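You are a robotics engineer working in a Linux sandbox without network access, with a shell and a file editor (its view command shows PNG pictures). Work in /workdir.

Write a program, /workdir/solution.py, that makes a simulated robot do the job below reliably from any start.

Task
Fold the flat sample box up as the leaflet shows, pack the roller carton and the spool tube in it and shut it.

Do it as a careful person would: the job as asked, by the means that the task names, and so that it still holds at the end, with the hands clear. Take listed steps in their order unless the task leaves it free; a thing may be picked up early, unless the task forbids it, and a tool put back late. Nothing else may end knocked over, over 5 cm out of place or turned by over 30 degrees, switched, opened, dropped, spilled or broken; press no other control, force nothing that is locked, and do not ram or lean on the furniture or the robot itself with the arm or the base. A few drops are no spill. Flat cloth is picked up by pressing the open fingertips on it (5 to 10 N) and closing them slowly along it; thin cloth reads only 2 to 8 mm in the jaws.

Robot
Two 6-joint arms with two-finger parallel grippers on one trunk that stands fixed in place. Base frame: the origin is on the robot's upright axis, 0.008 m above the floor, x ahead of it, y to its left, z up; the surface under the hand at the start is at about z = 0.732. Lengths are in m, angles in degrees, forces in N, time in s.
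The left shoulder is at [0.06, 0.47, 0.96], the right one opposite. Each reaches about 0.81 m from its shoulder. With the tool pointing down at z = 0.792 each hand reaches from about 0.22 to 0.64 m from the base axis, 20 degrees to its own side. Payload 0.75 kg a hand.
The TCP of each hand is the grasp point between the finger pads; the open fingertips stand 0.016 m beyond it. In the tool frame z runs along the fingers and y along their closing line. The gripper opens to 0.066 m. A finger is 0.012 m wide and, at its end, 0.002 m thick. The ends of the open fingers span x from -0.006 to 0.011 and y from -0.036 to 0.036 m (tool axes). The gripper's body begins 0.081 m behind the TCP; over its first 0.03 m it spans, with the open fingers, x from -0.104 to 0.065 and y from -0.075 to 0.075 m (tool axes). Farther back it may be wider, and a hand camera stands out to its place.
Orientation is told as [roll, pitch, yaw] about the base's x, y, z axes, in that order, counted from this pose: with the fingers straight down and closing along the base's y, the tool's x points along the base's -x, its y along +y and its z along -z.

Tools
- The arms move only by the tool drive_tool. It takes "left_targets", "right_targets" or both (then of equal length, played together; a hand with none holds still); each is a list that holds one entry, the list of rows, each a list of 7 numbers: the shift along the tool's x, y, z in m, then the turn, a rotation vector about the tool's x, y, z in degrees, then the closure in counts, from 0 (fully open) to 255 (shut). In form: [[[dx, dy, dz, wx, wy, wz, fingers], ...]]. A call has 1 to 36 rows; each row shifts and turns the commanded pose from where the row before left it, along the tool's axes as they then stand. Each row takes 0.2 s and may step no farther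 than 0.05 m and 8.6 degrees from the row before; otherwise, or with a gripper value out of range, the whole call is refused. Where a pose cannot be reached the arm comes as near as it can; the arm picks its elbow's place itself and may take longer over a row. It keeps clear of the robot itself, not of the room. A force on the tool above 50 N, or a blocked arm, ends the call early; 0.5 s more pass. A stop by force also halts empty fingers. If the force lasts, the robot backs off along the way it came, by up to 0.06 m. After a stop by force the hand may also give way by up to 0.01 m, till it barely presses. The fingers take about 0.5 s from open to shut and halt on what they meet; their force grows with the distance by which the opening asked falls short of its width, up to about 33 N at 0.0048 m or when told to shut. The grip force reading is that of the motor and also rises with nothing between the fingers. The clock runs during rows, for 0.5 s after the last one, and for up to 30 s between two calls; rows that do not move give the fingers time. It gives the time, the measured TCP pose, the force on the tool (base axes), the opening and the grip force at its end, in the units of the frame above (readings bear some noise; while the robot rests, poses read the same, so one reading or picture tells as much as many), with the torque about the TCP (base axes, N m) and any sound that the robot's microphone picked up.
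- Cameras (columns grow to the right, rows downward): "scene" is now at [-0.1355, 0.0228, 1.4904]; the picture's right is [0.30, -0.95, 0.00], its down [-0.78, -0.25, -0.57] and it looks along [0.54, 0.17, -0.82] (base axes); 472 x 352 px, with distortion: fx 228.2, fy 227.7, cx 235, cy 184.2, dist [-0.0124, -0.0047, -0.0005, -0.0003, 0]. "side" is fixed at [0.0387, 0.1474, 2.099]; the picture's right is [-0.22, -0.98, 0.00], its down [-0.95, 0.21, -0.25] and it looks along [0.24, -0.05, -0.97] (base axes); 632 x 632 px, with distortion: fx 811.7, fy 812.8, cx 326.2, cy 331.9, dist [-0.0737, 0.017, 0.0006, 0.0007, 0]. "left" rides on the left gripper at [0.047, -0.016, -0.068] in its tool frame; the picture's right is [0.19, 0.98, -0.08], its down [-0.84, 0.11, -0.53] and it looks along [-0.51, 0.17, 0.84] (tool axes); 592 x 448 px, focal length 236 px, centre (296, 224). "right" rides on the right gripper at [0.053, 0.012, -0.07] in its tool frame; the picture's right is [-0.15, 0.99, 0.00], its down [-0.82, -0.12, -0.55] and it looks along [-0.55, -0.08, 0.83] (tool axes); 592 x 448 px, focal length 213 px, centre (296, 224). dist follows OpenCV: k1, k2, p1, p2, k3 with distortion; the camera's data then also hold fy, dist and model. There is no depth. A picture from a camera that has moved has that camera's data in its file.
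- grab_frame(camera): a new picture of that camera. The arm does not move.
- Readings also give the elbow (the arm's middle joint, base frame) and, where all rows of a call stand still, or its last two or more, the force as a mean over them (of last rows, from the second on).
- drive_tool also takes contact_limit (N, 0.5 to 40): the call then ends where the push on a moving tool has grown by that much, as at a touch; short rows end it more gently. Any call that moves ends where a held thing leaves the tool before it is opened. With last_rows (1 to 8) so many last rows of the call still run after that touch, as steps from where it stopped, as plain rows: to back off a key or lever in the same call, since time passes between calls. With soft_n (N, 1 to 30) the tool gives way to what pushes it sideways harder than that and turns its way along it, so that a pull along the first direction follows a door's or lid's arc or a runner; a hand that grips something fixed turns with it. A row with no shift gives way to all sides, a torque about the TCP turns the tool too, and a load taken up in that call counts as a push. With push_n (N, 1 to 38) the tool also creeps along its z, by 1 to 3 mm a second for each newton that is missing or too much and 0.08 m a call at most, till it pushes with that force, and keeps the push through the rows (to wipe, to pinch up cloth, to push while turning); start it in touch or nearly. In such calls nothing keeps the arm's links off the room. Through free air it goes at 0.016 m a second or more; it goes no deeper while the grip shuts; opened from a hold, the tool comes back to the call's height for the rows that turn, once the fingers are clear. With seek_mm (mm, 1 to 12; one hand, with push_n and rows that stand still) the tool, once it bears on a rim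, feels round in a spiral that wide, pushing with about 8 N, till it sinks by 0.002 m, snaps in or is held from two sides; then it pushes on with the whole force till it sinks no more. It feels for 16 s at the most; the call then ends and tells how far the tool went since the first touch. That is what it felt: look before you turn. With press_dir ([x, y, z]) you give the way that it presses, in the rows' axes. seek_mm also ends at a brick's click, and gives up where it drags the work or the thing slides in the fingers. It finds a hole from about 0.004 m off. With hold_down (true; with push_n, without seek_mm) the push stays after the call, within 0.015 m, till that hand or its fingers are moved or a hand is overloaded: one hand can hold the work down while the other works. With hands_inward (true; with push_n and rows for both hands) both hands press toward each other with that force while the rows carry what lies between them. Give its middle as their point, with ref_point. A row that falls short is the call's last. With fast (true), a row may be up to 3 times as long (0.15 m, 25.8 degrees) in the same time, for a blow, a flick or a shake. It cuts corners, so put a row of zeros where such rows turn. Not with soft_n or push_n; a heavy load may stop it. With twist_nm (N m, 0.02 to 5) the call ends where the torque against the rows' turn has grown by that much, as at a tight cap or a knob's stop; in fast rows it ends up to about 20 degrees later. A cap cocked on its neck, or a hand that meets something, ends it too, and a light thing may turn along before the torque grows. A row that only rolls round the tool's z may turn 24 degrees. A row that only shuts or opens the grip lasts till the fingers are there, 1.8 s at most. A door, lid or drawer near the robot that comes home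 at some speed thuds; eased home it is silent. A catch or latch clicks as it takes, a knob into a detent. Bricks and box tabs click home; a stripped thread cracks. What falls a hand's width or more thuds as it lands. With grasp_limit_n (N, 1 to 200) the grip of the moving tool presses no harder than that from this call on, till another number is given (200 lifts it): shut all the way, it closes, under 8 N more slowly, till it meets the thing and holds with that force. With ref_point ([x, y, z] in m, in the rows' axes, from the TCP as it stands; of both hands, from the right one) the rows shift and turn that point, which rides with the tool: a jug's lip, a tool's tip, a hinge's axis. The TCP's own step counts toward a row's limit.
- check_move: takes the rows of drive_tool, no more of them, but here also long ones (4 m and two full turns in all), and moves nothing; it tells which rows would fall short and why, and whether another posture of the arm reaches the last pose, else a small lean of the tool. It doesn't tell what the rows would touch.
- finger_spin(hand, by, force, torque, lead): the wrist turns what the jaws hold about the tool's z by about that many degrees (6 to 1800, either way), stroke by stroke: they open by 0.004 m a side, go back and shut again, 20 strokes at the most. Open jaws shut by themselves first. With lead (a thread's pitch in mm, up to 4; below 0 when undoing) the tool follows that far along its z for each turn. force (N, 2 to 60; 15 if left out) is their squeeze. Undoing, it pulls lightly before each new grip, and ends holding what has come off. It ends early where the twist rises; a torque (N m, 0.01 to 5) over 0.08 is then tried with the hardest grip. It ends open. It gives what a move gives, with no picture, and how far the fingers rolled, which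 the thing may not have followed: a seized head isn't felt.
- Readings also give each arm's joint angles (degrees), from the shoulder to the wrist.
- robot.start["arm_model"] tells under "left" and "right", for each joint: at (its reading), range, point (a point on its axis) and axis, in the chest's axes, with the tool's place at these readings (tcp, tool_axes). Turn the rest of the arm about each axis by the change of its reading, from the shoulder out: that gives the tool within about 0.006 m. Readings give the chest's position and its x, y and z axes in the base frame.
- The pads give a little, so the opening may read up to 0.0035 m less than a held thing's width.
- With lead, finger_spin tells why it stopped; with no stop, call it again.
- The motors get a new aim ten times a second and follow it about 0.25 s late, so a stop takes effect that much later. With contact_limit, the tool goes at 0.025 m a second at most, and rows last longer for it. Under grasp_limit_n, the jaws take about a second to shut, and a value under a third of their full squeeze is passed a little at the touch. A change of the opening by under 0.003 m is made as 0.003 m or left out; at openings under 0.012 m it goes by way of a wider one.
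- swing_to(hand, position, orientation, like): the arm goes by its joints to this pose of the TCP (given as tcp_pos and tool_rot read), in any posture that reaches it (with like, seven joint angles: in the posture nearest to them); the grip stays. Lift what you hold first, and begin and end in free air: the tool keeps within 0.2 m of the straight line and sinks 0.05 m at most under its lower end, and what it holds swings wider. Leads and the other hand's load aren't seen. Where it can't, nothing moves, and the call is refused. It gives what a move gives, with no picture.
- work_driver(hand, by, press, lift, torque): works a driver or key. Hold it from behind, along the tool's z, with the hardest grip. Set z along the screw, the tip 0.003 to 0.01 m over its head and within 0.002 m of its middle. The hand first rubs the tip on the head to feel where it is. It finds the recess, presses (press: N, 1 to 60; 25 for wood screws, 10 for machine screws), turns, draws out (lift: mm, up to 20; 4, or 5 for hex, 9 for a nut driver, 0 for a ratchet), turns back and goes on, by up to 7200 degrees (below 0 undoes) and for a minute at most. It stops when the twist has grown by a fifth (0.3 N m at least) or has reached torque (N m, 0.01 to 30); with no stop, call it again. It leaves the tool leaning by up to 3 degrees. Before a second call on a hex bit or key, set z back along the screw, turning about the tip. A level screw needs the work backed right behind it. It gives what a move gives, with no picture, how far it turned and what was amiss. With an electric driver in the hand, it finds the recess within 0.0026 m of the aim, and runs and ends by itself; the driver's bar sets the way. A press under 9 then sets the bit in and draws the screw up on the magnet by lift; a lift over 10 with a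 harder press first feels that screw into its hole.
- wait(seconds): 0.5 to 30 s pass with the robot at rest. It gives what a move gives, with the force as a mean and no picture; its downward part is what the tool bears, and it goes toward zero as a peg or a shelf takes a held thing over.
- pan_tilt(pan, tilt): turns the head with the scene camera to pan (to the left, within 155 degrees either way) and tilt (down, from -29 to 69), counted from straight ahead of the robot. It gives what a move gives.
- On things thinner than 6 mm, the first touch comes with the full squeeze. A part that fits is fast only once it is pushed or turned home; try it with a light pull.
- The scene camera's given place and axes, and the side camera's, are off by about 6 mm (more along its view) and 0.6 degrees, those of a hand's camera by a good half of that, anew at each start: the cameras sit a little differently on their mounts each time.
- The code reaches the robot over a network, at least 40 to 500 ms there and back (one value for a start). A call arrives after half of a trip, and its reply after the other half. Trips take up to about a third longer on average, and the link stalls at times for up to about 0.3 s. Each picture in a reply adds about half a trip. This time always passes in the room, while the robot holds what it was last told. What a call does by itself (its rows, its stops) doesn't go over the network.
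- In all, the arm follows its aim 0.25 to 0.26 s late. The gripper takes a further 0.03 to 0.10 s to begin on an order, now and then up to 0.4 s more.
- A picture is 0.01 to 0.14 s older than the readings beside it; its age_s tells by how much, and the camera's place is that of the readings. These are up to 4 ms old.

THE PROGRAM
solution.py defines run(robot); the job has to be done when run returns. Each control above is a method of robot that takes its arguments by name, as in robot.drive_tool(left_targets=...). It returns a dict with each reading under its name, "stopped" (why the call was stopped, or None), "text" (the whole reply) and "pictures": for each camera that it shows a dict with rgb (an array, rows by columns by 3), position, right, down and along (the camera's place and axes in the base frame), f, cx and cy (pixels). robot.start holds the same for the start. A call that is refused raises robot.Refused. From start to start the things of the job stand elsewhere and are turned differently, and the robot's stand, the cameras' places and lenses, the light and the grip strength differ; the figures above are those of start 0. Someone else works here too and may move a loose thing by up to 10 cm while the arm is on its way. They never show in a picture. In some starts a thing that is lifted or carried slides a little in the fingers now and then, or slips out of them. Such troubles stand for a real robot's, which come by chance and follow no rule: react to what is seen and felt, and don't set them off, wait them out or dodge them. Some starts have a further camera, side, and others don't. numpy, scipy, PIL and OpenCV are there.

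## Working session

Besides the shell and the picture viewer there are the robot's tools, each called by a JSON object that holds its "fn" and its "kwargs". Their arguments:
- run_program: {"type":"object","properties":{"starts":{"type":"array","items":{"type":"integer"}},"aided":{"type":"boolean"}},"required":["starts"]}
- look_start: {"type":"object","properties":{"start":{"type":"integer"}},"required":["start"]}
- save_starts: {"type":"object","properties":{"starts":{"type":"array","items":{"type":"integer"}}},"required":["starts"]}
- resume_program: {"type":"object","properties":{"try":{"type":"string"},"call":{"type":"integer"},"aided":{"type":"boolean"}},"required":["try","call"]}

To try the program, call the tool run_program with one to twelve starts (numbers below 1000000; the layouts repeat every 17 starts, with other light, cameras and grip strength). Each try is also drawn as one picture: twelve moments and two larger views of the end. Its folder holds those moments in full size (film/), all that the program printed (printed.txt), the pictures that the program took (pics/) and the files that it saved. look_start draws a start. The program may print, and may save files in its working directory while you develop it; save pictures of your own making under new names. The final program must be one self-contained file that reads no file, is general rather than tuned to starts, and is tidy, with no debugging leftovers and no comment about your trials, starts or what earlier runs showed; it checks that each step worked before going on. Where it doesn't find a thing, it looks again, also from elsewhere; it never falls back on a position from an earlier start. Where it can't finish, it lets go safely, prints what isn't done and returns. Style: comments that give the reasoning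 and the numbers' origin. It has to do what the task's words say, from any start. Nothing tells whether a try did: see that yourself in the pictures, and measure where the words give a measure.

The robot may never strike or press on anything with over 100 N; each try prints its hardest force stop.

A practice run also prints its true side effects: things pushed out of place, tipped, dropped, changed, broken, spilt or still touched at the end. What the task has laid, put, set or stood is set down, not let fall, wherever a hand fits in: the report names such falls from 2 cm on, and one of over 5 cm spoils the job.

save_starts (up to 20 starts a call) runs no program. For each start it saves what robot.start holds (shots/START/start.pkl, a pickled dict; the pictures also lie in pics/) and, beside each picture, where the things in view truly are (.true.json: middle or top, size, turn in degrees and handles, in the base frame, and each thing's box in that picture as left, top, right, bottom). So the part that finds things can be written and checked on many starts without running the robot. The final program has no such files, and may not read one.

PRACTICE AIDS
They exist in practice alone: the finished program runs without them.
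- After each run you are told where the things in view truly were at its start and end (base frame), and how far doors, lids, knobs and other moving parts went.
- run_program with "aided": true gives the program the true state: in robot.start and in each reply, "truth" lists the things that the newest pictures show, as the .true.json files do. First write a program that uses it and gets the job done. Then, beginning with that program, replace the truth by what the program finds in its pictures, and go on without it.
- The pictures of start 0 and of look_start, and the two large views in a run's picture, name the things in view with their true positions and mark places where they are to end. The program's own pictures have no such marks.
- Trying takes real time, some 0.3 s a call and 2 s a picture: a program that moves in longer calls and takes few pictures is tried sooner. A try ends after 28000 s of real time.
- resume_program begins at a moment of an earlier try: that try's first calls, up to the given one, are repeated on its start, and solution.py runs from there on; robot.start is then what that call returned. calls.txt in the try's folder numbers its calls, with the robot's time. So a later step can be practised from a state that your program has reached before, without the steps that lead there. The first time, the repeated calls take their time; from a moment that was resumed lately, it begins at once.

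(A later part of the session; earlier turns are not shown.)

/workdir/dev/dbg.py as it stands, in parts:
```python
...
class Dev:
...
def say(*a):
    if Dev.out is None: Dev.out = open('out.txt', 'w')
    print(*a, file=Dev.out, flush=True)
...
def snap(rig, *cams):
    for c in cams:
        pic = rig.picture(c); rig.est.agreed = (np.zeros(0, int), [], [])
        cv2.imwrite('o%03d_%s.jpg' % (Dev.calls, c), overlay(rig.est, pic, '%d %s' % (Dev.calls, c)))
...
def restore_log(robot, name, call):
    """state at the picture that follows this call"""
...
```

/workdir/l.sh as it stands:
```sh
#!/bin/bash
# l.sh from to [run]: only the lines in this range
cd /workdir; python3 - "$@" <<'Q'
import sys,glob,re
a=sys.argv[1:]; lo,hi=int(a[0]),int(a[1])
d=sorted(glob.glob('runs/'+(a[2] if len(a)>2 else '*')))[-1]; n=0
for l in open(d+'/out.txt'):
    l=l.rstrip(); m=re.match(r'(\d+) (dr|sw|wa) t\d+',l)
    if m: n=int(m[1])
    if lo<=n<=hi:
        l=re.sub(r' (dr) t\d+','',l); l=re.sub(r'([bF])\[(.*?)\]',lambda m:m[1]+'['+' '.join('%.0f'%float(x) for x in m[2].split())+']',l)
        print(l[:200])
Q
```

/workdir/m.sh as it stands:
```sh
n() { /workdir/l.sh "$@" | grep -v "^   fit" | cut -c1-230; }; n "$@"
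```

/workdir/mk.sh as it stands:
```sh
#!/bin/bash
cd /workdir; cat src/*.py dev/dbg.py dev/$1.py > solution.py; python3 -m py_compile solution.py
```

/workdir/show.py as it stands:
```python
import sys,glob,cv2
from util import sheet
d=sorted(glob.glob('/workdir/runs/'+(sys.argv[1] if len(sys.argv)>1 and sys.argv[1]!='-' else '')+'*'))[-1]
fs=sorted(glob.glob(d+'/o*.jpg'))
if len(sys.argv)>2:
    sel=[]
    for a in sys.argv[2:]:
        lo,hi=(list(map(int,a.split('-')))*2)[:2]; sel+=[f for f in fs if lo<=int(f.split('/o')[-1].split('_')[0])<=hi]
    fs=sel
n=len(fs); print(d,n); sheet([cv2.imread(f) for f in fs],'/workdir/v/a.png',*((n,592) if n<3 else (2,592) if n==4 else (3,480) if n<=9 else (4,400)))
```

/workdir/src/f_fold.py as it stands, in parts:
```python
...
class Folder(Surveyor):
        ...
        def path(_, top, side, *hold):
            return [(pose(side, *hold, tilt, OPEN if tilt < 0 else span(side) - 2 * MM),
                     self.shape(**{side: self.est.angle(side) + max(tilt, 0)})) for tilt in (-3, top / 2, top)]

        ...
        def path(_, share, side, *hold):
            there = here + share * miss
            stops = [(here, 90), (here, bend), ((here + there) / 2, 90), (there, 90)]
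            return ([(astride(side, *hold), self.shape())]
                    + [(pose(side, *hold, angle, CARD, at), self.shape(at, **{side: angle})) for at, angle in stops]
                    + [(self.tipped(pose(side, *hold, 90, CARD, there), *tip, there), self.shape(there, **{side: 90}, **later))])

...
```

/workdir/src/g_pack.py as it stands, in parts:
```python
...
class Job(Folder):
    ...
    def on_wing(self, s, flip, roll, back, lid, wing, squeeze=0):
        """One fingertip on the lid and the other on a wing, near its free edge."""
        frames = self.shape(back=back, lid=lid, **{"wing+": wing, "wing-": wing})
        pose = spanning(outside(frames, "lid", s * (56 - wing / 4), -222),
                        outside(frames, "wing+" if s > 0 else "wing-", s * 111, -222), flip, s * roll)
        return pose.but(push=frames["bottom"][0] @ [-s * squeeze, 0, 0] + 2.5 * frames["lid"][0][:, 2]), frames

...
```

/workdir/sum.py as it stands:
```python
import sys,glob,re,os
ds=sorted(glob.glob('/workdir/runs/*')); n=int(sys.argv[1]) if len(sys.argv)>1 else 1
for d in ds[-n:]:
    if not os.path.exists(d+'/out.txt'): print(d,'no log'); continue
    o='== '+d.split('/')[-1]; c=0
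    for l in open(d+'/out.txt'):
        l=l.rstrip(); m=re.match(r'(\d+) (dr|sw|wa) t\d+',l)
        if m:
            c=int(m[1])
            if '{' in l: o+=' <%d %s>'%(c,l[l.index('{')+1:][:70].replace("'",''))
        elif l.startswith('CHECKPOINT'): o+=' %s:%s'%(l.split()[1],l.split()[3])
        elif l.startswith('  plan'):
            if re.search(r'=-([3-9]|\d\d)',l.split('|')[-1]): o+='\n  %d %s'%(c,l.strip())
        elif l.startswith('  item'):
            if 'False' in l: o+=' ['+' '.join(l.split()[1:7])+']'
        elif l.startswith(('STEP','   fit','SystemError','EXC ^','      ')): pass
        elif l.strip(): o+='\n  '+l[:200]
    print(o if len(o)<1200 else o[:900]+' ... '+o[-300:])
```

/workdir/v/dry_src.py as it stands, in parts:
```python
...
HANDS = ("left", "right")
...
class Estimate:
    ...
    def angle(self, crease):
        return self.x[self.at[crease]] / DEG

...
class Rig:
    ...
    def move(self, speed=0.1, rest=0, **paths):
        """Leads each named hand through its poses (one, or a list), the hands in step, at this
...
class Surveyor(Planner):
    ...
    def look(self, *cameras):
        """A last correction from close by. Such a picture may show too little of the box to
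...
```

```bash
cd /workdir; ./m.sh 423 436 050_start24; ./m.sh 438 450 050_start26; ./m.sh 372 384 050_start31
```

```text
423 R b[79 -189 120] e[-2.0 -1.4 0.4] F[-2 -1 2] w65.8
427 R b[77 -4 106] e[2.7 -6.3 -1.5] F[-6 -16 7] w66.1  be+=88 be-=88 flap=37 lid=67 wing+=49 wing-=50
428 R b[77 -4 106] e[2.8 -6.2 -1.5] F[-5 -15 6] w66.1
429 R b[74 -38 132] e[-0.7 0.4 -1.2] F[3 3 -2] w65.8  flap=41 lid=49
430 L b[-86 72 84] e[-0.2 -0.1 -1.2] F[3 -2 -3] w24.1  back=68
  plan reach the near wing left -1 15 |  0s
431 L b[-118 30 208] e[-1.2 0.0 0.6] F[-2 5 -0] w63.6
432 L b[-86 -50 174] e[-1.7 -0.9 0.1] F[-3 5 -1] w63.6
435 L b[-51 8 107] e[3.8 -4.4 16.1] F[-7 1 17] w57.7 R b[54 21 124] e[0.9 7.7 35.1] F[-3 -9 23] w54.3 box [395 29 737] -11 t0 back=80 inner=106 lid=60 top=73 wing+=40 wing-=40
MISHAP 435 a wing sits on a side @ shut>tuck_wings
436 L b[-92 8 147] e[-0.6 2.1 -3.7] F[1 -1 -3] w65.5  lid=75 wing+=21 wing-=21
441 R b[75 1 108] e[0.8 -1.7 0.6] F[-4 -8 5] w65.9  be+=89 be-=89 flap=26 lid=50 wing+=52 wing-=52
442 R b[75 1 108] e[0.8 -1.5 0.9] F[-3 -6 4] w65.9
443 R b[74 -37 132] e[-0.9 1.3 -1.0] F[4 3 -2] w65.9  flap=39 lid=42
444 L b[-87 69 83] e[-2.2 -0.4 -2.5] F[3 -1 -2] w24.3  back=74
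  plan reach the near wing left -1 15 |  0s
445 L b[-118 30 207] e[-2.9 0.0 -0.3] F[-3 4 -1] w64.0
446 L b[-87 -48 173] e[-2.3 1.4 -1.1] F[-3 5 -1] w64.0
449 L b[-47 22 92] e[7.9 9.1 1.4] F[0 -0 1] w56.2 R b[41 16 90] e[-12.0 2.5 1.0] F[-2 -6 4] w55.9 box [372 5 743] -13 t0 inner=104 lid=75 top=75 wing+=7 wing-=7
MISHAP 449 a wing sits on a side @ shut>tuck_wings
450 L b[-92 7 148] e[-1.2 0.9 -2.7] F[1 -1 -3] w65.9  back=90
372 L b[-88 74 85] e[0.4 1.0 0.2] F[4 -2 -3] w23.8
  plan reach the near wing left -1 15 |  0s
373 L b[-118 35 202] e[1.1 1.4 1.5] F[-2 3 -0] w63.2
374 L b[-82 -47 176] e[2.2 2.5 1.6] F[-3 5 -1] w63.2
377 L b[-52 16 91] e[2.5 4.0 0.3] F[-2 -1 1] w58.9 R b[56 13 90] e[2.5 -0.7 1.1] F[1 -3 4] w56.6 box [360 3 736] -19 t0 lid=58 wing+=98 wing-=108
378 L b[-65 22 84] e[1.5 5.3 0.3] F[-1 3 1] w63.2 R b[64 18 81] e[-2.3 0.4 -1.2] F[4 3 -2] w63.6  lid=62 wing+=87 wing-=87
379 L b[-88 10 128] e[0.8 2.0 0.8] F[1 -0 -2] w62.8  back=90
  plan tuck the flap in left 1 -15 | other hand=13 0s
380 L b[4 42 128] e[0.7 0.4 1.0] F[0 -1 1] w65.9
383 L b[3 41 100] e[-0.1 1.1 0.4] F[0 -1 3] w65.9  flap=50
384 R b[89 -18 108] e[-0.3 0.4 0.2] F[3 4 -2] w63.2
  plan back the box right 1 50 |  0s
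```

```bash
cd /workdir && cat src/c_motion.py
```

```text
# ---------------------------------------------------------------- moving

OPEN, SHUT = 0.066, 0.0
HARD = 200               # the grip limit that lifts the limit


class Stuck(Exception):
    """A step that cannot be done, or that has failed."""


class Cramped(Stuck):
    """A move for which there is no room."""


class Pose:
    """Where a hand's fingertips are to be, their opening (None: as before), and the force in N
    with which they are to bear on what they touch."""

    def __init__(self, tip, axes, opening=None, push=(0, 0, 0)):
        self.tip, self.axes = np.array(tip, float), axes
        self.opening, self.push = opening, np.array(push, float)

    def but(self, shift=(0, 0, 0), opening=None, push=(0, 0, 0)):
        return Pose(self.tip + shift, self.axes, self.opening if opening is None else opening, push)

    def back(self, distance):
        return self.but(-distance * self.axes[:, 2])

    def toward(self, other, share):
        return Pose(self.tip + share * (other.tip - self.tip),
                    self.axes @ rot(share * rotvec(self.axes.T @ other.axes)),
                    self.opening + share * (other.opening - self.opening),
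                    self.push + share * (other.push - self.push))


def on_panel(frame, point, axes, opening, finger=0):
    """The pose that puts the middle of one finger's end (+1 or -1; 0: midway between the two)
    at a point of a panel. Point (mm) and tool axes are given as on the flat blank."""
    R, t = frame
    middle = np.array([3.4 * MM, finger * opening / 2, 0])
    return Pose(t + R @ (np.array(point) * MM - axes @ middle), R @ axes, opening)


class Arm:
    """Turns wanted joint angles into commands. A joint with friction stays behind its command
    by a fixed angle, on the side that it came from, so the command is given that much lead."""

    # From readings against commands: the droop and the friction both grow with a joint's load.
    DROOP = np.array([0, 0.87, 0.35, 0.3, 0.3, 0]) * DEG
    LAG = np.array([0.06, 0, 0, 0.1, 0.22, 0.12]) * DEG
    LAG_BY_LOAD = np.array([0, 0.55, 0.35, 0, 0, 0]) * DEG
    STIFFNESS = np.array([130, 450, 400, 40, 100, 20.0])          # N m a radian, from pressing

    def __init__(self, hand, q, pose):
        self.hand, self.aim = hand, pose
        self.restart(q)

    def restart(self, q):
        """A stop makes the measured pose the command, from which the arm then sinks a little."""
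        self.wanted, self.lost = q, True
        self.way = np.clip(3 * weight_torques(self.hand, q), -1, 1) * (self.DROOP > 0)
        self.command = q + self.lead(q)

    def lead(self, q):
        load = weight_torques(self.hand, q)
        return (self.LAG + self.LAG_BY_LOAD * abs(load)) * self.way - self.DROOP * load

    def row(self, q, pose):
        """The drive row that leads to these joint readings."""
        self.way = np.clip(self.way + wrap(q - self.wanted) / (0.1 * DEG), -1, 1)
        p0, R0 = forward(self.hand, self.command)[:2]
        self.aim, self.wanted = pose, q
        self.command = q + self.lead(q) + jacobian(self.hand, q)[:3].T @ pose.push / self.STIFFNESS
        self.command[4] = min(self.command[4], 124.5 * DEG)       # the wrist's end would stop both arms
        p1, R1 = forward(self.hand, self.command)[:2]
        shift, turn = (p1 - TIP * R1[:, 2]) - (p0 - TIP * R0[:, 2]), rotvec(R0.T @ R1)
        # What a row cannot hold is left to the next one.
        excess = max(np.linalg.norm(shift) / 0.049, np.linalg.norm(turn) / (8.5 * DEG))
        if excess > 1:
            shift, turn = shift / excess, turn / excess
            self.command = inverse(self.hand, p0 + shift + TIP * R0 @ (rot(turn)[:, 2] - EZ), R0 @ rot(turn))
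        counts = round(255 * (1 - min(max(pose.opening / OPEN, 0), 1)))
        return [*map(float, shift @ R0), *map(float, turn / DEG), counts]


class Rig:
    """The robot together with the estimate: moves in true coordinates and takes pictures."""

    def __init__(self, robot):
        self.robot, self.sounds, self.force = robot, [], {}
        self.est = Estimate(robot.start)
        self.arms = {h: Arm(h, self.est.joints[h], Pose(*self.est.hand_pose(h), OPEN)) for h in HANDS}

    def call(self, tool, **arguments):
        reply = getattr(self.robot, tool)(**arguments)
        if "left_tcp_pos" in reply:
            self.sounds.append(reply.get("heard") or "")
            self.force = {hand: np.array(reply.get(hand + "_mean force", reply[hand + "_force"])) for hand in HANDS}
            self.est.take_readings(reply)
        return reply

    def aim(self, hand):
        return self.arms[hand].aim

    def tip(self, hand):
        return self.est.hand_pose(hand)[0]

    def lag(self, hand):
        """How far the fingertips are from where they are to be."""
        return self.tip(hand) - self.aim(hand).tip

    def swing(self, hand, pose):
        """Goes by the joints, which also makes the commanded pose known exactly."""
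        arm = self.arms[hand]
        q = self.est.joints_for(hand, pose.tip, pose.axes)
        tip, R = forward(hand, q)[:2]
        s = 1 if hand == "right" else -1
        like = np.array([s * q[0], q[1], 0, q[2], s * q[3], q[4], s * q[5]]) / DEG + [0, -11.3, 0, 11.3, 0, 0, 0]
        self.call("swing_to", hand=hand, position=(tip - TIP * R[:, 2]).tolist(), like=like.tolist(),
                  orientation=Rotation.from_matrix(R @ DOWN).as_euler("xyz", degrees=True).tolist())
        arm.way = np.sign(wrap(q - arm.wanted))
        arm.aim, arm.wanted, arm.command = pose.but(opening=arm.aim.opening), q, q
        arm.lost = False

    def move(self, speed=0.1, rest=0, **paths):
        """Leads each named hand through its poses (one, or a list), the hands in step, at this
        speed in m/s; then rests for so many rows."""
        options = {k: paths.pop(k) for k in list(paths) if k not in HANDS}
        paths = {h: p if isinstance(p, list) else [p] for h, p in paths.items()}
        steps = {h: [] for h in paths}
        now = {h: self.aim(h) for h in paths}
        for k in range(max(map(len, paths.values()))):
            goal = {h: p[min(k, len(p) - 1)] for h, p in paths.items()}
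            goal = {h: Pose(g.tip, g.axes, now[h].opening if g.opening is None else g.opening, g.push)
                    for h, g in goal.items()}
            count = math.ceil(max(max(np.linalg.norm(goal[h].tip - now[h].tip) / (0.2 * speed),
                                      np.linalg.norm(rotvec(now[h].axes.T @ goal[h].axes))
                                      / min(5.5 * DEG, speed * 2), 0.5) for h in paths))
            for h in paths:
                if now[h].opening == SHUT < goal[h].opening:
                    now[h] = now[h].but(opening=self.est.opening[h], push=now[h].push)
                steps[h] += [now[h].toward(goal[h], (i + 1) / count) for i in range(count)]
            now = goal
        self.drive({h: s + s[-1:] * rest for h, s in steps.items()}, **options)

    def drive(self, steps, go_on=6, **options):
        """Plays the steps. The robot also stops when card that both fingers touched gives way,
        or when a load keeps the hand 3 degrees off its row; that is gone on from so many times."""
        while any(steps.values()):
            rows = {h + "_targets": [[self.arms[h].row(self.est.joints_for(h, p.tip, p.axes), p) for p in s[:36]]]
                    for h, s in steps.items()}
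            reply, done = self.call("drive_tool", **rows, **options), 36
            stopped = reply["stopped"] or next((text for key, text in reply.items() if "out of reach" in key), None)
            if stopped:
                for hand in HANDS:
                    self.arms[hand].restart(self.est.joints[hand])
                row, go_on = re.search(r"row (\d+).*(held thing|short by 0.0 m)", stopped), go_on - 1
                if not row or go_on < 0:
                    for hand in steps:
                        self.arms[hand].aim = Pose(*self.est.hand_pose(hand), self.aim(hand).opening)
                    raise Stuck(stopped)
                count, done = max(map(len, steps.values())), max(int(row[1]) - 2, 0)
                steps = {h: steps.get(h, [self.aim(h)] * count) for h in HANDS}
            steps = {h: s[done:] for h, s in steps.items()}

    def picture(self, camera):
        pic = Picture(camera, self.call("grab_frame", camera=camera)["pictures"][camera])
        self.est.attach(pic)
        return pic
```

```bash
cd /workdir && grep -n "PANELS" src/a_geom.py | head; sed -n '/^CARD/,/^def folded/p' src/a_geom.py; cat t25.py t30.py
```

```text
185:PANELS = cut_blank()
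186:NAMES = list(PANELS)
193:        panel = PANELS[panel][0]
205:        parent, at, out, _ = PANELS[name]
215:    shapes = [(i, PANELS[n][3]) for i, n in enumerate(NAMES)] + [(255, slot) for slot in SLOTS]
234:    shapes = [(i, PANELS[n][3]) for i, n in enumerate(NAMES) if i] + [(0, s) for s in SLOTS]
CARD = 0.003


def both(half):
    return half + [(-x, y) for x, y in half[::-1]]


def cut_blank():
    """The panels: parent, a point of the crease, the way out from it, and the outline, in mm
    from the middle of the bottom. Measured on stacked pictures of the flat blank. The rolled
    front wall lies toward +y, the lid toward -y; "+" and "-" name the two sides along x."""
    panels = {
        "bottom": (None, (0, 0), (0, 0), both([(86.5, -74.1), (86.5, 74.1)])),
        "front": ("bottom", (0, 74.1), (0, 1),
                  both([(86.5, 74.1), (88, 80), (88, 122.4), (84, 122.4)])),
        "top": ("front", (0, 122.4), (0, 1), both([(84, 122.4), (83.6, 129)])),
        "inner": ("top", (0, 129), (0, 1), both([(83.6, 129), (80.7, 175.3), (65, 175.3),
                                                 (63, 178.3), (32, 178.3), (30, 175.3)])),
        "back": ("bottom", (0, -74.1), (0, -1),
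                 both([(81.7, -122.4), (86.5, -122.4), (86.5, -74.1)])),
        "lid": ("back", (0, -122.4), (0, -1), both([(76.5, -260.3), (81.7, -260.3), (81.7, -253.3),
                                                    (81.7, -129.5), (81.7, -122.4)])),
        "flap": ("lid", (0, -260.3), (0, -1), both([(65, -300), (76.5, -260.3)])),
    }
    for s, tag in ((1, "+"), (-1, "-")):
        def side(outline):
            return [(s * x, y) for x, y in outline][::s]
        panels["side" + tag] = ("bottom", (s * 86.5, 0), (s, 0), side(
            [(86.5, -71), (133, -71), (134.7, -71), (134.7, 71), (133, 71), (86.5, 71)]))
        panels["front ear" + tag] = ("side" + tag, (s * 111.5, 71), (0, 1), side(
            [(90, 71), (133, 71), (133, 111), (123, 131), (90, 131)]))
        panels["back ear" + tag] = ("side" + tag, (s * 111.5, -71), (0, -1), side(
            [(90, -126.3), (123, -126.3), (133, -107), (133, -71), (90, -71)]))
        panels["wing" + tag] = ("lid", (s * 81.7, -191.3), (s, 0), side(
            [(81.7, -253.3), (122, -239), (122, -173.5), (114, -159), (106, -147), (98, -138),
             (90, -131.5), (81.7, -129.5)]))
    return {name: (parent, np.array([*at, 0]) * MM, np.array([*out, 0.0]), np.array(outline) * MM)
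            for name, (parent, at, out, outline) in panels.items()}


PANELS = cut_blank()
NAMES = list(PANELS)
CREASES = NAMES[1:]
SLOTS = [np.array([(x, 65.3), (x, 70), (x + 37, 70), (x + 37, 65.3)]) * MM for x in (-66, 29)]


def hangs_on(panel, crease):
    while panel is not None and panel != crease:
        panel = PANELS[panel][0]
    return panel is not None


HANGS = np.array([[hangs_on(p, c) for c in CREASES] for p in NAMES])


def folded(angles, origin=np.zeros(3), axes=np.eye(3)):
import pickle,sys,glob
from lib import *
for d in sorted(glob.glob('runs/'+sys.argv[1]+'*')):
    last=None; T={}; print(d[9:],end=': ')
    for c,tool,_,r,_ in pickle.load(open(d+'/log.pkl','rb')):
        T.update(true_angles(r)); v=tuple(round(T.get(k,0)) for k in sys.argv[2].split(','))
        if last is None: last=v
        if max(abs(np.subtract(v,last)))>3:
            if len(sys.argv)>3: print('%d:%s'%(c,'/'.join(map(str,v))),end=' ')
            else:
                k=np.argmax(abs(np.subtract(v,last))); w=min(r[h+'_gripper_width'] for h in HANDS)*1000 if 'left_force' in r else 99
                print('%d%s'%(v[k],'(w%.0f)'%w if 10<w<60 else '')+'+-'[k],end=' ')
                if min(v)>70: break
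            last=v
    print()
import sys,pickle,glob
S={'left side': 'side+', 'right side': 'side-', 'left front ear': 'fe+', 'right front ear': 'fe-', 'left back ear': 'be+', 'right back ear': 'be-', 'front wall': 'front', 'wall top': 'top', 'inner wall': 'inner', 'back wall': 'back', 'lid': 'lid', 'lid flap': 'flap', 'left lid wing': 'wing+', 'right lid wing': 'wing-'}
log=pickle.load(open(glob.glob('runs/'+sys.argv[1])[0]+'/log.pkl','rb')); names=sys.argv[4].split(',')
for e in log:
    if int(sys.argv[2])<=e[0]<=int(sys.argv[3]):
        a={S[t['name'][16:]]:t['now'] for t in e[3].get('truth',[]) if 'now' in t}
        print('%d%s:'%(e[0],e[1][0])+'/'.join('%.1f'%a[n] if n in a else '-' for n in names),end=' ')
print()
```

```bash
cd /workdir && for r in 050_start24:423:436 050_start26:438:450 050_start10:392:404 050_start31:366:379; do IFS=: read a b c <<< "$r"; echo $a; python3 t30.py $a $b $c back,lid,wing+,wing-; done
```

```text
050_start24
423d:33.3/24.3/58.4/- 424g:33.3/24.3/58.4/- 425g:33.3/24.3/58.4/- 426g:33.3/24.3/58.4/- 427d:-/67.4/49.2/49.5 428d:-/67.4/49.2/49.5 429d:-/48.6/49.4/49.5 430d:68.0/48.7/50.8/49.5 431d:68.0/48.7/50.8/49.5 432d:68.0/48.6/50.8/49.5 433g:68.0/48.6/50.8/49.5 434g:68.0/48.6/50.8/49.5 435d:79.7/60.5/40.0/40.2 436d:80.6/75.0/20.7/20.6 
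050_start26
438g:34.6/20.6/58.4/- 439g:34.6/20.6/58.4/- 440g:34.6/20.6/58.4/- 441d:-/50.1/52.0/51.8 442d:-/49.3/52.0/51.8 443d:-/41.9/52.0/51.8 444d:73.7/41.9/52.0/51.8 445d:73.7/41.9/52.0/51.8 446d:73.6/41.9/52.0/51.8 447g:73.6/41.9/52.0/51.8 448g:73.6/41.9/52.0/51.8 449d:-/75.1/7.1/7.1 450d:90.5/76.1/6.1/6.1 
050_start10
392d:41.5/13.1/59.0/- 393g:41.5/13.1/59.0/- 394g:41.5/13.1/59.0/- 395d:-/43.9/58.1/58.3 396d:-/44.0/58.0/58.2 397d:-/31.2/58.0/58.2 398d:80.5/31.2/58.0/58.2 399d:80.5/31.2/58.0/58.2 400d:80.4/31.2/58.0/58.2 401g:80.4/31.2/58.0/58.2 402g:80.4/31.2/58.0/58.2 403d:76.4/29.4/58.6/58.7 404d:69.9/26.9/58.6/58.7 
050_start31
366g:39.6/14.5/58.6/- 367g:39.6/14.5/58.6/- 368g:39.6/14.5/58.6/- 369d:-/44.3/57.2/57.4 370d:-/44.3/57.1/57.3 371d:80.8/32.9/57.1/57.3 372d:80.6/32.9/57.1/57.3 373d:80.5/32.9/57.1/57.3 374d:80.5/32.9/57.1/57.3 375g:80.5/32.9/57.1/57.3 376g:80.5/32.9/57.1/57.3 377d:-/57.7/97.7/108.4 378d:-/61.8/87.0/87.2 379d:90.5/61.8/87.0/87.2 
```

```bash
cd /workdir && cat dev/full.py; sed -n '1,200p' dev/dbg.py | cut -c1-200; diff <(sed -n '/def tuck_wings/,/def on_lid/p' src_046/g_pack.py) <(sed -n '/def tuck_wings/,/def on_lid/p' src/g_pack.py)
```

```text
Dev.allowed = 2


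def overlay(est, pic, text='', scale=1):
    im = np.clip(255 * (pic.rgb[..., ::-1] / 255) ** 0.75, 0, 255).astype(np.uint8).copy()
    which, agree, on_card = getattr(est, 'agreed', (np.zeros(0, int), [], []))
    uv = pic.project(est.outline(pic, est.frames(), which)[0])
    if pic.camera not in HANDS:
        c = pic.project(est.box_pose()[0] + [0, 0, .03]); r = 0.3 * pic.focal[0] / np.linalg.norm(pic.eye - est.box_pose()[0]); k = 296 / r
        im = cv2.warpAffine(im, np.array([[k, 0, 296 - k * c[0]], [0, k, 224 - k * c[1]]]), (592, 448), flags=cv2.INTER_CUBIC); uv = (uv - c) * k + [296, 224]
    for q, a, c in zip(uv, agree, on_card):
        cv2.circle(im, tuple(np.round(q * 4).astype(int)), 4, ((255, 255, 0) if c else (0, 255, 0)) if a else ((255, 0, 255) if c else (0, 0, 255)), -1, cv2.LINE_AA, 2)
    if pic.camera in HANDS: im = im[::-1, ::-1].copy()
    cv2.putText(im, text, (4, 18), 0, 0.6, (0, 255, 255), 2)
    return im


import pickle, os, sys, traceback
class Dev:
    more = False; log = []; calls = 0; out = None; n = 0; keys = None
def say(*a):
    if Dev.out is None: Dev.out = open('out.txt', 'w')
    print(*a, file=Dev.out, flush=True)
def f1(v, k=1): return '[' + ' '.join('%.1f' % (x * k) for x in v) + ']'
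SHORT = {'left side': 'side+', 'right side': 'side-', 'left front ear': 'front ear+', 'right front ear': 'front ear-', 'left back ear': 'back ear+', 'right back ear': 'back ear-', 'front wall': 'front
def true_angles(r): return {SHORT[t['name'][16:]]: t['now'] for t in r.get('truth', []) if 'now' in t}
def truth_line(r):
    b = [t for t in r.get('truth', []) if t['name'] == 'flat sample box']
    a = ' '.join('%s=%.0f' % (k.replace('ront ear', 'e').replace('ack ear', 'e'), v) for k, v in sorted(true_angles(r).items()) if abs(v) >= 1)
    return ('box %s %.0f t%.0f ' % (f1(b[0]['centre'], 1000).replace('.0', ''), (b[0]['yaw'] + 360) % 360 - 180, b[0]['tilt']) if b else '') + a
def short(k): return k.replace('ront ear', 'e').replace('ack ear', 'e')
_call = Rig.call
def dev_call(self, tool, **kw):
    try: r = _call(self, tool, **kw)
    except self.robot.Refused as e:
        Dev.calls += Dev.count_refused; say('REFUSED', tool, str(e)[:200]); raise
    Dev.calls += 1
    Dev.log.append((Dev.calls, tool, {h: (a.command.copy(), a.wanted.copy(), a.way.copy()) for h, a in self.arms.items()}, r, pickle.dumps(dev_pack(self)) if tool == 'grab_frame' else None))
    Dev.truth = {**Dev.truth, **true_angles(r)}
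    for t in r.get('truth', []):
        if 'centre' in t: Dev.things[t['name']] = t
    if tool in ('drive_tool', 'swing_to', 'wait'):
        s = '%d %s t%.0f' % (Dev.calls, tool[:2], r['t'])
        for h in HANDS:
            if h + '_targets' in kw or kw.get('hand') == h:
                o, R = self.est.box_pose()
                s += ' %s b%s e%s F%s w%.1f' % (h[0].upper(), f1((self.tip(h) - o) @ R, 1000), f1((self.tip(h) - self.aim(h).tip) @ R, 1000), f1(r.get(h + '_mean force', r[h + '_force']) @ R), r[h + '
                if Dev.more: s += ' T%s g%.0f' % (f1(np.array(r[h + '_torque']) @ R, 10), r[h + '_grasp_force'])
        ex = {k: v for k, v in r.items() if v and not k.startswith(('left_', 'right_', 'left joints', 'right joints', 'chest', 'head')) and k not in ('t', 'text', 'truth', 'pictures', 'stops so far') 
        if 'held thing' in str(ex.get('stopped')): s += ' LEFT' + ex.pop('stopped')[14:17]
        tl = truth_line(r)
        ta = {k: round(v) for k, v in true_angles(r).items()}; old = Dev.keys or ('', {}); bx = tl[:tl.find(' ', tl.find(' t') + 1)] if tl.startswith('box') else ''
        ch = ' '.join('%s=%d' % (short(k), v) for k, v in sorted(ta.items()) if abs(v - old[1].get(k, 0)) >= 3)
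        num = lambda b: np.array([float(x) for x in re.findall(r'-?\d+', b)])
        if bx and old[0] and (abs(num(bx) - num(old[0])) < [3, 3, 2, 2, 2]).all(): bx = old[0]
        say(s, bx if bx != old[0] else '', ch, ex or ''); Dev.keys = (bx or old[0], {**old[1], **{k: v for k, v in ta.items() if abs(v - old[1].get(k, 0)) >= 3}})
    return r
Rig.call = dev_call; Dev.truth = {}; Dev.things = {}; Dev.count_refused = 0
_fit = Estimate.fit
def dev_fit(self, pic):
    self.agreed = (np.zeros(0, int), [], [])
    f = _fit(self, pic)
    if Dev.calls:
        b = self.x[self.at['box']]; t = Dev.things.get('flat sample box')
        say('   fit', pic.camera, '%.2f' % f[0], f1(b[:3] - (t['centre'] if t else 0), 1000), '%.1f' % (wrap(b[5] - ((t['yaw'] - 180) * DEG if t else 0)) / DEG),
            ' '.join('%s=%.0f(%.0f)' % (short(c), self.angle(c), v) for c, v in sorted(Dev.truth.items()) if abs(self.angle(c) - v) > 4) if t else
            '| ' + ' '.join('%s=%.0f' % (short(c), self.angle(c)) for c in CREASES if abs(self.angle(c)) > 4))
        cv2.imwrite('o%03d_%s.jpg' % (pic.number, pic.camera), overlay(self, pic, '%d %s %.2f' % (pic.number, pic.camera, f[0])))
    return f
Estimate.fit = dev_fit
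_picture = Rig.picture
def dev_picture(self, camera):
    pic = _picture(self, camera); pic.number = Dev.calls
    return pic
Rig.picture = dev_picture
_find_item = Surveyor.find_item
def dev_find_item(self, name, view):
    self.last = (0, 0); ok = _find_item(self, name, view); t = Dev.things.get(name); p = self.items.get(name, [np.zeros(3)])[0]
    say('  item', Dev.calls, name[:5], view.pic.camera, ok, '%.2f %.2f' % self.last, f1(p[:2] - (t['centre'][:2] if t else 0), 1000), '%.0f' % (wrap(2 * (p[2] - (t['yaw'] * DEG if t else 0))) / 2 / DE
    pic = view.pic; im = np.clip(255 * (pic.rgb[..., ::-1] / 255) ** 0.75, 0, 255).astype(np.uint8).copy()
    if name in self.items: cv2.polylines(im, [cv2.convexHull(np.int32(pic.project(placed(item_corners(name), *self.items[name])).clip(-3000, 3000)))], True, (0, 255, 0) if ok else (0, 0, 255))
    im = cv2.resize(im[::-1, ::-1] if pic.camera in HANDS else im, (592, 448)); cv2.putText(im, '%d %s' % (pic.number, name), (4, 18), 0, 0.6, (0, 255, 255), 2)
    cv2.imwrite('o%03d_%s.jpg' % (pic.number, pic.camera), im)
    return ok
Surveyor.find_item = dev_find_item
CLASSES = ('Arm', 'Pose', 'Estimate', 'Job')
def dev_pack(o):
    if type(o).__name__ in CLASSES: return ('@', type(o).__name__, dev_pack({k: v for k, v in o.__dict__.items() if k != 'robot'}))
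    if isinstance(o, dict): return {k: dev_pack(v) for k, v in o.items()}
    if isinstance(o, list): return [dev_pack(v) for v in o]
    return o
def dev_unpack(o):
    if isinstance(o, tuple) and len(o) == 3 and isinstance(o[0], str) and o[0] == '@':
        x = object.__new__(globals()[o[1]]); x.__dict__.update(dev_unpack(o[2])); return x
    if isinstance(o, dict): return {k: dev_unpack(v) for k, v in o.items()}
    if isinstance(o, list): return [dev_unpack(v) for v in o]
    return o
def checkpoint(rig, name):
    r = rig.call('wait', seconds=0.5)
    pickle.dump((np.array(r['left_tcp_pos'] + r['right_tcp_pos'] + [r['t'] / 1000]), Dev.calls, name, dev_pack(rig), Dev.truth, Dev.things), open('/workdir/ck/%s_%d.pkl' % (os.path.basename(os.getcwd(
    say('CHECKPOINT', name, os.path.basename(os.getcwd()), Dev.calls, 't%.0f' % r['t'])
def restore(robot):
    import glob
    r = robot.start
    if r['t'] == 0: return Job(robot), 0
    k = np.array(r['left_tcp_pos'] + r['right_tcp_pos'] + [r['t'] / 1000])
    best = min((pickle.load(open(f, 'rb')) for f in sorted(glob.glob('/workdir/ck/*_%s_*.pkl' % os.path.basename(os.getcwd()).split('_')[1]))[::-1]), key=lambda c: np.linalg.norm(c[0] - k))
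    rig = dev_unpack(best[3]); rig.robot = robot; rig.__dict__.setdefault('locked', ()); best[2] > 7 and not rig.locked and rig.set_locked(); Dev.calls = best[1]; Dev.truth, Dev.things = best[4:]; say
    return rig, best[2]
def snap(rig, *cams):
    for c in cams:
        pic = rig.picture(c); rig.est.agreed = (np.zeros(0, int), [], [])
        cv2.imwrite('o%03d_%s.jpg' % (Dev.calls, c), overlay(rig.est, pic, '%d %s' % (Dev.calls, c)))
_choose = Planner.choose
def dev_choose(self, what, options, path_of, touched=(), partner=(), dislike=None, limit=2.5):
    import time; t0 = time.process_time(); options = list(options)
    try: o = _choose(self, what, options, path_of, touched, partner, dislike, limit); bad = None
    except Stuck as e: o = _choose(self, what, options, path_of, touched, partner, dislike, 1e12); bad = e
    m = {}
    for p, f in path_of(*o):
        for n, v in self.margins(o[0], p, f, touched, partner): m[n] = min(m.get(n, 99), v)
    low = ' '.join('%s=%.0f' % nv for nv in m.items() if nv[1] < 15)
    if not what.startswith(('move the', 'look from')) or min(m.values()) < 5: say('  plan', what, *(x if isinstance(x, (str, tuple, dict, type(None))) else '%g' % round(float(x), 3) for x in o), '|', 
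    if bad: raise bad
    return o
Planner.choose = dev_choose
_let_go = Job.let_go
def dev_let_go(self):
    e = sys.exc_info()
    if e[1]: say('MISHAP', Dev.calls, str(e[1])[:150], '@', '>'.join(f.name for f in traceback.extract_tb(e[2])[1:] if not f.name.startswith(('dev_', '<'))))
    Dev.mishaps += bool(e[1])
    if Dev.mishaps > Dev.allowed: raise SystemError('mishap')
    _let_go(self)
Job.let_go = dev_let_go; Dev.mishaps = 0; Dev.allowed = 99; Dev.until = 99
def run(robot):
    job, at = restore(robot)
    try:
        for number, (name, step) in list(enumerate(job.steps()))[at:Dev.until]:
            say('STEP', number, name)
            mishap = job.attempt(step)
            if mishap: say('FAILED', mishap); print('FAILED', number); return
            checkpoint(job, number + 1)
        job.let_go(); say('DONE', Dev.mishaps); print('DONE')
    except Exception as e: say('EXC', traceback.format_exc()[-30 if isinstance(e, SystemError) else -700:]); print("EXC")
    finally: pickle.dump(Dev.log, open('log.pkl', 'wb'))
def restore_log(robot, name, call):
    """state at the picture that follows this call"""
    log = pickle.load(open('/workdir/runs/%s/log.pkl' % name, 'rb'))
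    for e in log:
        if e[0] <= call:
            Dev.truth = {**Dev.truth, **true_angles(e[3])}
            for t in e[3].get('truth', []):
                if 'centre' in t: Dev.things[t['name']] = t
    rig = dev_unpack(pickle.loads([e for e in log if e[0] == call + 1][0][4])); rig.robot = robot; Dev.calls = call
    return rig
5c5,6
<         _, hold, _ = self.take_side(["side-"], ["left"], goal, places=(20,), height=38, back=90, lid=44)
---
>         self.bring(goal, 6)
>         _, hold, goal = self.take_side(["side-"], ["left"], goal, places=(20,), back=90, lid=47)
10,11c11,12
<             back, lid = self.est.angle("back"), self.est.angle("lid")
<             stages = np.linspace((back, lid), (78, 30), 5)
---
>             """There and back again: a fresh crease is so stiff that it would shove the loose box."""
>             stages = [*np.linspace((self.est.angle("back"), self.est.angle("lid")), (80, 28), 5), (90, 47), (80, 33)]
13,14c14,15
<         # Back wall, lid, wings, and the push on the wings. The back wall lags if the lid's crease is soft.
<         squeeze = [(78, 30, 45), (77, 28, 65, 1), (76, 26, 85, 4), (76, 26, 103, 6), (84, 38, 103, 6), (88, 50, 103, 6), (89, 58, 103, 6)]
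---
>         # Back wall, lid, wings, and the push on the wings.
>         squeeze = [(80, 33, 45), (79, 32, 65, 1), (78, 31, 85, 4), (78, 31, 103, 6), (85, 40, 103, 6), (88, 50, 103, 6), (89, 58, 103, 6)]
19,20c20
<         path = [pose for pose, _ in rise(*far)]
<         self.travel("right", path[0].back(0.025), touched)
---
>         self.travel("right", rise(*far)[0][0].back(0.025), touched)
23,24c23
<         soft = self.est.angle("lid") - 12
<         for crease, angle in (("back", 78 - 0.7 * soft), ("lid", 30 + soft), ("back ear+", 85), ("back ear-", 85)):
---
>         for crease, angle in (("back", 77), ("lid", 37), ("back ear+", 85), ("back ear-", 85)):
26c25,26
<         self.move(0.05, right=path)
---
>         self.move(0.05, rest=15, right=path[:-1])
>         self.move(0.05, right=path[-1])
31c31
<         self.travel("left", self.on_wing(-1, *near, 76, 26, 45)[0].back(0.04), touched)
---
>         self.travel("left", self.on_wing(-1, *near, *squeeze[0])[0].back(0.04), touched)
```

```bash
cd /workdir && cat > dev/e21.py <<'EOF'
def run(robot):
    n = os.path.basename(os.getcwd()).split('_')[1]
    name, call = {'start10': ('050_start10', 400), 'start26': ('050_start26', 446)}[n]
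    self = restore_log(robot, name, call)
    try:
        self.look(*HANDS)
        say('EST', *('%s=%.0f' % (c, self.est.angle(c)) for c in ('back', 'lid', 'wing+', 'wing-')))
        far, near = (1, 55), (-1, 15)
        for s in [(80, 33, 45), (79, 32, 65, 1), (78, 31, 75, 2.5), (78, 31, 85, 4), (78, 31, 103, 6), (85, 40, 103, 6), (88, 50, 103, 6), (89, 58, 103, 6)]:
            self.move(0.03, right=self.on_wing(1, *far, *s)[0], left=self.on_wing(-1, *near, *s)[0])
            if s[2] in (45, 85) or s[1] == 40: snap(self, 'scene', 'left', 'right')
    except Exception: say('EXC', traceback.format_exc()[-600:])
    finally: pickle.dump(Dev.log, open('log.pkl', 'wb'))
EOF
./mk.sh e21
```

```text
(no output)
```

{"fn": "resume_program", "kwargs": {"try": "050_start10", "call": 400, "aided": true}}

```text
start 10: the program ran to its end; ended at 1116 s after 19 calls; force stops 0; side effects: sample box lid is still touched; picture: runs/051_start10/film.png
truly, at the start (base frame, m): flat sample box middle [0.424, -0.06, 0.74], turned 171.0 degrees; roller carton middle [0.443, 0.253, 0.748], turned 38.0 degrees; flat sample box inside top [0.424, -0.062, 0.741], turned 171.0 degrees; spool tube middle [0.319, 0.177, 0.749], turned 81.0 degrees; flat sample box right side middle [0.314, -0.043, 0.74], turned to 0.0 degrees (shut 90.0, open 0.0); flat sample box right back ear middle [0.3, -0.14, 0.74], turned to 0.0 degrees (shut 90.0, open 0.0); flat sample box right front ear middle [0.33, 0.056, 0.74], turned to -0.0 degrees (shut 90.0, open 0.0); flat sample box back wall middle [0.409, -0.157, 0.74], turned to -0.0 degrees (shut 90.0, open 0.0); flat sample box right lid wing middle [0.295, -0.237, 0.74], turned to 0.0 degrees (shut 90.0,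 open 0.0); flat sample box front wall middle [0.439, 0.037, 0.74], turned to -0.0 degrees (shut 90.0, open 0.0); flat sample box wall top middle [0.443, 0.064, 0.74], turned to -0.0 degrees (shut 90.0, open 0.0); flat sample box lid middle [0.395, -0.249, 0.74], turned to 0.0 degrees (shut 90.0, open 0.0); flat sample box inner wall middle [0.447, 0.091, 0.74], turned to 0.0 degrees (shut 90.0, open 0.0); flat sample box left side middle [0.533, -0.077, 0.74], turned to 0.0 degrees (shut 90.0, open 0.0); flat sample box left back ear middle [0.518, -0.173, 0.74], turned to 0.0 degrees (shut 90.0, open 0.0); flat sample box left front ear middle [0.548, 0.022, 0.74], turned to -0.0 degrees (shut 90.0, open 0.0)
truly, at the end (base frame, m): flat sample box middle [0.414, 0.081, 0.74], turned 177.0 degrees; roller carton middle [0.413, 0.097, 0.751], turned -5.0 degrees; flat sample box inside top [0.414, 0.08, 0.741], turned 177.0 degrees; spool tube middle [0.412, 0.045, 0.752], turned -3.0 degrees; flat sample box right lid wing middle [0.32, 0.037, 0.851], turned to 58.7 degrees (shut 90.0, open 0.0); flat sample box lid middle [0.411, 0.017, 0.853], turned to 29.5 degrees (shut 90.0, open 0.0); flat sample box back wall middle [0.41, 0.002, 0.763], turned to 77.2 degrees (shut 90.0, open 0.0); flat sample box right back ear middle [0.351, 0.013, 0.764], turned to 88.7 degrees (shut 90.0, open 0.0); flat sample box left back ear middle [0.47, 0.007, 0.764], turned to 88.6 degrees (shut 90.0, open 0.0); flat sample box right side middle [0.327, 0.086, 0.764], turned to 89.4 degrees (shut 90.0, open 0.0); flat sample box left lid wing middle [0.503, 0.028, 0.851], turned to 58.8 degrees (shut 90.0, open 0.0); flat sample box lid flap middle [0.413, 0.053, 0.929], turned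 to 40.7 degrees (shut 90.0, open 0.0); flat sample box left side middle [0.501, 0.077, 0.764], turned to 89.2 degrees (shut 90.0, open 0.0); flat sample box right front ear middle [0.36, 0.155, 0.764], turned to 89.6 degrees (shut 90.0, open 0.0); flat sample box wall top middle [0.418, 0.152, 0.788], turned to 90.6 degrees (shut 90.0, open 0.0); flat sample box inner wall middle [0.418, 0.149, 0.764], turned to 88.6 degrees (shut 90.0, open 0.0)
truly, parts that move: flat sample box right side turns from 90 (shut) to 0 (open) degrees: 0 at the start, 0 to 128 on the way, 89.4 at the end; flat sample box right back ear turns from 90 (shut) to 0 (open) degrees: 0 at the start, 0 to 129.6 on the way, 88.7 at the end; flat sample box right front ear turns from 90 (shut) to 0 (open) degrees: -0 at the start, -0 to 129.7 on the way, 89.6 at the end; flat sample box back wall turns from 90 (shut) to 0 (open) degrees: -0 at the start, -1.4 to 90.3 on the way, 77.2 at the end; flat sample box right lid wing turns from 90 (shut) to 0 (open) degrees: 0 at the start, 0 to 101.5 on the way, 58.7 at the end; flat sample box front wall turns from 90 (shut) to 0 (open) degrees: -0 at the start, -0.3 to 90.8 on the way, 89.4 at the end; flat sample box wall top turns from 90 (shut) to 0 (open) degrees: -0 at the start, -0.1 to 97.6 on the way, 90.6 at the end; flat sample box lid turns from 90 (shut) to 0 (open) degrees: 0 at the start, -0.6 to 44 on the way, 29.5 at the end
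```

{"fn": "resume_program", "kwargs": {"try": "050_start26", "call": 446, "aided": true}}

```text
start 26: the program ran to its end; ended at 1219 s after 19 calls; force stops 1, the hardest at 50 N; side effects: sample box right dust is still touched; sample box left dust is still touched; picture: runs/052_start26/film.png
truly, at the start (base frame, m): flat sample box middle [0.461, -0.133, 0.743], turned 167.0 degrees; roller carton middle [0.554, 0.09, 0.752], turned -32.0 degrees; flat sample box inside top [0.46, -0.134, 0.745], turned 167.0 degrees; spool tube middle [0.265, -0.004, 0.753], turned 107.0 degrees; flat sample box right front ear middle [0.375, -0.011, 0.743], turned to -0.0 degrees (shut 90.0, open 0.0); flat sample box lid middle [0.419, -0.319, 0.743], turned to 0.0 degrees (shut 90.0, open 0.0); flat sample box back wall middle [0.439, -0.229, 0.743], turned to -0.0 degrees (shut 90.0, open 0.0); flat sample box inner wall middle [0.494, 0.016, 0.743], turned to 0.0 degrees (shut 90.0, open 0.0); flat sample box wall top middle [0.488, -0.01, 0.743], turned to -0.0 degrees (shut 90.0, open 0.0); flat sample box right lid wing middle [0.32, -0.3, 0.743], turned to 0.0 degrees (shut 90.0, open 0.0); flat sample box right side middle [0.353, -0.108, 0.743], turned to 0.0 degrees (shut 90.0, open 0.0); flat sample box lid flap middle [0.399, -0.406, 0.743], turned to 0.0 degrees (shut 90.0, open 0.0); flat sample box front wall middle [0.482, -0.037, 0.743], turned to -0.0 degrees (shut 90.0, open 0.0); flat sample box left lid wing middle [0.516, -0.344, 0.743], turned to 0.0 degrees (shut 90.0, open 0.0); flat sample box right back ear middle [0.332, -0.204, 0.743], turned to 0.0 degrees (shut 90.0, open 0.0); flat sample box left back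 ear middle [0.547, -0.252, 0.743], turned to 0.0 degrees (shut 90.0, open 0.0)
truly, at the end (base frame, m): flat sample box middle [0.36, 0.007, 0.743], turned 166.0 degrees; roller carton middle [0.359, 0.024, 0.755], turned 165.0 degrees; flat sample box inside top [0.36, 0.005, 0.745], turned 166.0 degrees; spool tube middle [0.353, -0.029, 0.756], turned 166.0 degrees; flat sample box left lid wing middle [0.439, -0.017, 0.808], turned to 88.9 degrees (shut 90.0, open 0.0); flat sample box right lid wing middle [0.285, 0.022, 0.809], turned to 106.0 degrees (shut 90.0, open 0.0); flat sample box lid middle [0.357, -0.007, 0.823], turned to 65.7 degrees (shut 90.0, open 0.0); flat sample box left side middle [0.445, -0.015, 0.767], turned to 89.1 degrees (shut 90.0, open 0.0); flat sample box right side middle [0.276, 0.029, 0.767], turned to 89.1 degrees (shut 90.0, open 0.0); flat sample box lid flap middle [0.377, 0.071, 0.85], turned to 39.0 degrees (shut 90.0, open 0.0); flat sample box right front ear middle [0.322, 0.09, 0.768], turned to 89.6 degrees (shut 90.0, open 0.0); flat sample box wall top middle [0.378, 0.076, 0.791], turned to 88.7 degrees (shut 90.0, open 0.0); flat sample box left front ear middle [0.434, 0.061, 0.768], turned to 89.6 degrees (shut 90.0, open 0.0); flat sample box left back ear middle [0.401, -0.077, 0.768], turned to 89.4 degrees (shut 90.0, open 0.0); flat sample box right back ear middle [0.285, -0.047, 0.768], turned to 89.4 degrees (shut 90.0, open 0.0); flat sample box inner wall middle [0.377, 0.072, 0.768], turned to 90.5 degrees (shut 90.0, open 0.0)
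truly, parts that move: flat sample box right front ear turns from 90 (shut) to 0 (open) degrees: -0 at the start, -0 to 129.7 on the way, 89.6 at the end; flat sample box lid turns from 90 (shut) to 0 (open) degrees: 0 at the start, -0.3 to 65.7 on the way, 65.7 at the end; flat sample box back wall turns from 90 (shut) to 0 (open) degrees: -0 at the start, -1.2 to 88.9 on the way, 80.3 at the end; flat sample box inner wall turns from 90 (shut) to 0 (open) degrees: 0 at the start, 0 to 110.8 on the way, 90.5 at the end; flat sample box wall top turns from 90 (shut) to 0 (open) degrees: -0 at the start, -0.1 to 97.4 on the way, 88.7 at the end; flat sample box right lid wing turns from 90 (shut) to 0 (open) degrees: 0 at the start, 0 to 106 on the way, 106 at the end; flat sample box right side turns from 90 (shut) to 0 (open) degrees: 0 at the start, 0 to 122.3 on the way, 89.1 at the end; flat sample box lid flap turns from 90 (shut) to 0 (open) degrees: 0 at the start, -19 to 85.4 on the way, 39 at the end
```

```bash
cd /workdir; for r in $(ls runs | tail -2); do echo $r; ./m.sh 0 999 $r; python3 t30.py $r 0 999 back,lid,wing+,wing- | tr ' ' '\n' | grep -v g: | tr '\n' ' '; echo; done
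```

```text
051_start10
EST back=81 lid=30 wing+=58 wing-=57
403 L b[-78 -38 136] e[-1.4 2.7 0.0] F[-0 -2 2] w63.8 R b[71 -38 133] e[-4.1 0.0 -0.3] F[-3 -3 0] w65.8 box [360 -7 740] -17 t0 back=82 be+=89 be-=89 flap=40 fe+=90 fe-=90 lid=31 side+=89 side-=89 top
407 L b[-70 -39 135] e[0.2 3.0 -0.6] F[3 -6 -1] w64.0 R b[66 -40 133] e[-2.8 -0.5 -0.5] F[-2 -3 2] w65.9 box [361 -4 740] -17 t0 wing-=62
408 L b[-63 -40 140] e[3.4 4.3 2.6] F[-1 0 -1] w64.2 R b[61 -43 134] e[-4.2 -1.1 -0.6] F[-0 -2 1] w62.1 box [367 9 740] -14 t0
409 L b[-55 -35 138] e[8.2 8.7 1.6] F[4 -6 -0] w63.8 R b[49 -40 134] e[-12.4 1.6 0.1] F[-2 -2 1] w61.9 box [379 16 740] -13 t0
413 L b[-43 -30 138] e[12.7 12.9 1.2] F[4 -6 -1] w57.9 R b[37 -38 135] e[-17.0 2.9 0.4] F[-1 -2 1] w55.8 box [405 42 740] -9 t0 back=69 inner=89 lid=28 wing-=59
414 L b[-46 -4 123] e[9.8 10.1 1.3] F[3 -4 -2] w57.9 R b[36 -12 119] e[-18.1 0.2 -0.2] F[-1 -4 2] w55.8 box [407 45 740] -8 t0 back=80
418 L b[-45 13 105] e[9.5 9.9 0.5] F[4 -5 -2] w57.9 R b[37 7 102] e[-16.7 2.0 -0.6] F[-2 -1 2] w55.8 box [414 76 740] -3 t0 back=74
419 L b[-46 21 92] e[8.7 8.6 0.8] F[0 -1 3] w57.9 R b[36 15 86] e[-17.0 1.5 -2.7] F[-2 -4 2] w55.8 box [414 81 740] -3 t0 back=77
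403d:81.7/31.3/58.0/58.2 407d:82.3/31.1/58.6/61.7 408d:81.0/30.9/58.8/62.5 409d:79.9/31.5/58.8/61.9 413d:69.2/28.2/58.8/59.0 414d:80.4/28.4/58.8/58.7 418d:74.1/28.5/58.8/58.7 419d:77.2/29.5/58.8/58.7  
052_start26
EST back=75 lid=39 wing+=62 wing-=53
449 L b[-78 -38 135] e[-1.7 2.8 -1.3] F[-0 -2 0] w64.3 R b[73 -37 132] e[-1.7 0.6 -1.5] F[2 2 -3] w65.9 box [360 8 743] -15 t0 back=74 be+=88 be-=88 flap=39 fe+=90 fe-=90 lid=42 side+=89 side-=89 top=
453 L b[-71 -38 133] e[-1.0 3.6 -3.0] F[3 -7 -1] w64.3 R b[67 -38 134] e[-1.2 0.7 0.2] F[-2 -2 1] w65.9  wing+=56 wing-=60
454 L b[-67 -42 137] e[-0.2 2.4 -0.3] F[-4 2 -0] w64.5 R b[65 -41 135] e[-0.4 0.9 0.5] F[-2 -4 2] w62.9  wing+=64 wing-=68
455 L b[-64 -41 134] e[-0.7 2.5 -2.9] F[0 -6 0] w64.5 R b[63 -42 136] e[1.3 -0.7 1.3] F[-0 -4 1] w60.5  lid=45 wing+=72 wing-=80
459 L b[-58 -42 134] e[-2.0 1.0 -2.4] F[-2 -7 -0] w59.1 R b[61 -43 136] e[6.4 -1.5 1.3] F[2 -3 1] w57.2  wing+=88 wing-=104
460 L b[-58 -14 119] e[-2.6 0.3 -2.8] F[-2 -7 -1] w59.1 R b[59 -13 121] e[5.7 -1.0 2.0] F[1 -2 2] w57.2  back=80 lid=53
464 L b[-57 5 101] e[-2.5 1.5 -3.4] F[-1 -6 -1] w59.1 R b[59 5 105] e[5.6 0.0 2.8] F[2 -2 3] w57.2  inner=90 lid=60
465 L b[-56 14 89] e[-1.5 1.7 -1.8] F[-3 -1 -0] w56.7 R b[59 13 94] e[6.2 -0.2 5.1] F[2 -2 5] w57.0  lid=66
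449d:74.3/42.0/52.0/51.8 453d:74.7/42.3/55.8/59.9 454d:75.1/41.7/63.6/67.6 455d:73.3/45.1/71.9/79.9 459d:72.5/45.4/88.0/104.1 460d:80.2/52.6/88.0/102.6 464d:-/60.2/88.4/101.7 465d:-/65.7/88.9/106.0  
```

```bash
cd /workdir; python3 show.py 051_start10 404-406,410-412 2>&1 | tail -3
```

```text
    lo,hi=(list(map(int,a.split('-')))*2)[:2]; sel+=[f for f in fs if lo<=int(f.split('/o')[-1].split('_')[0])<=hi]
           ~~~~^^^^^^^^^^^^^^^^^^^^^^^
ValueError: invalid literal for int() with base 10: '406,410'
```

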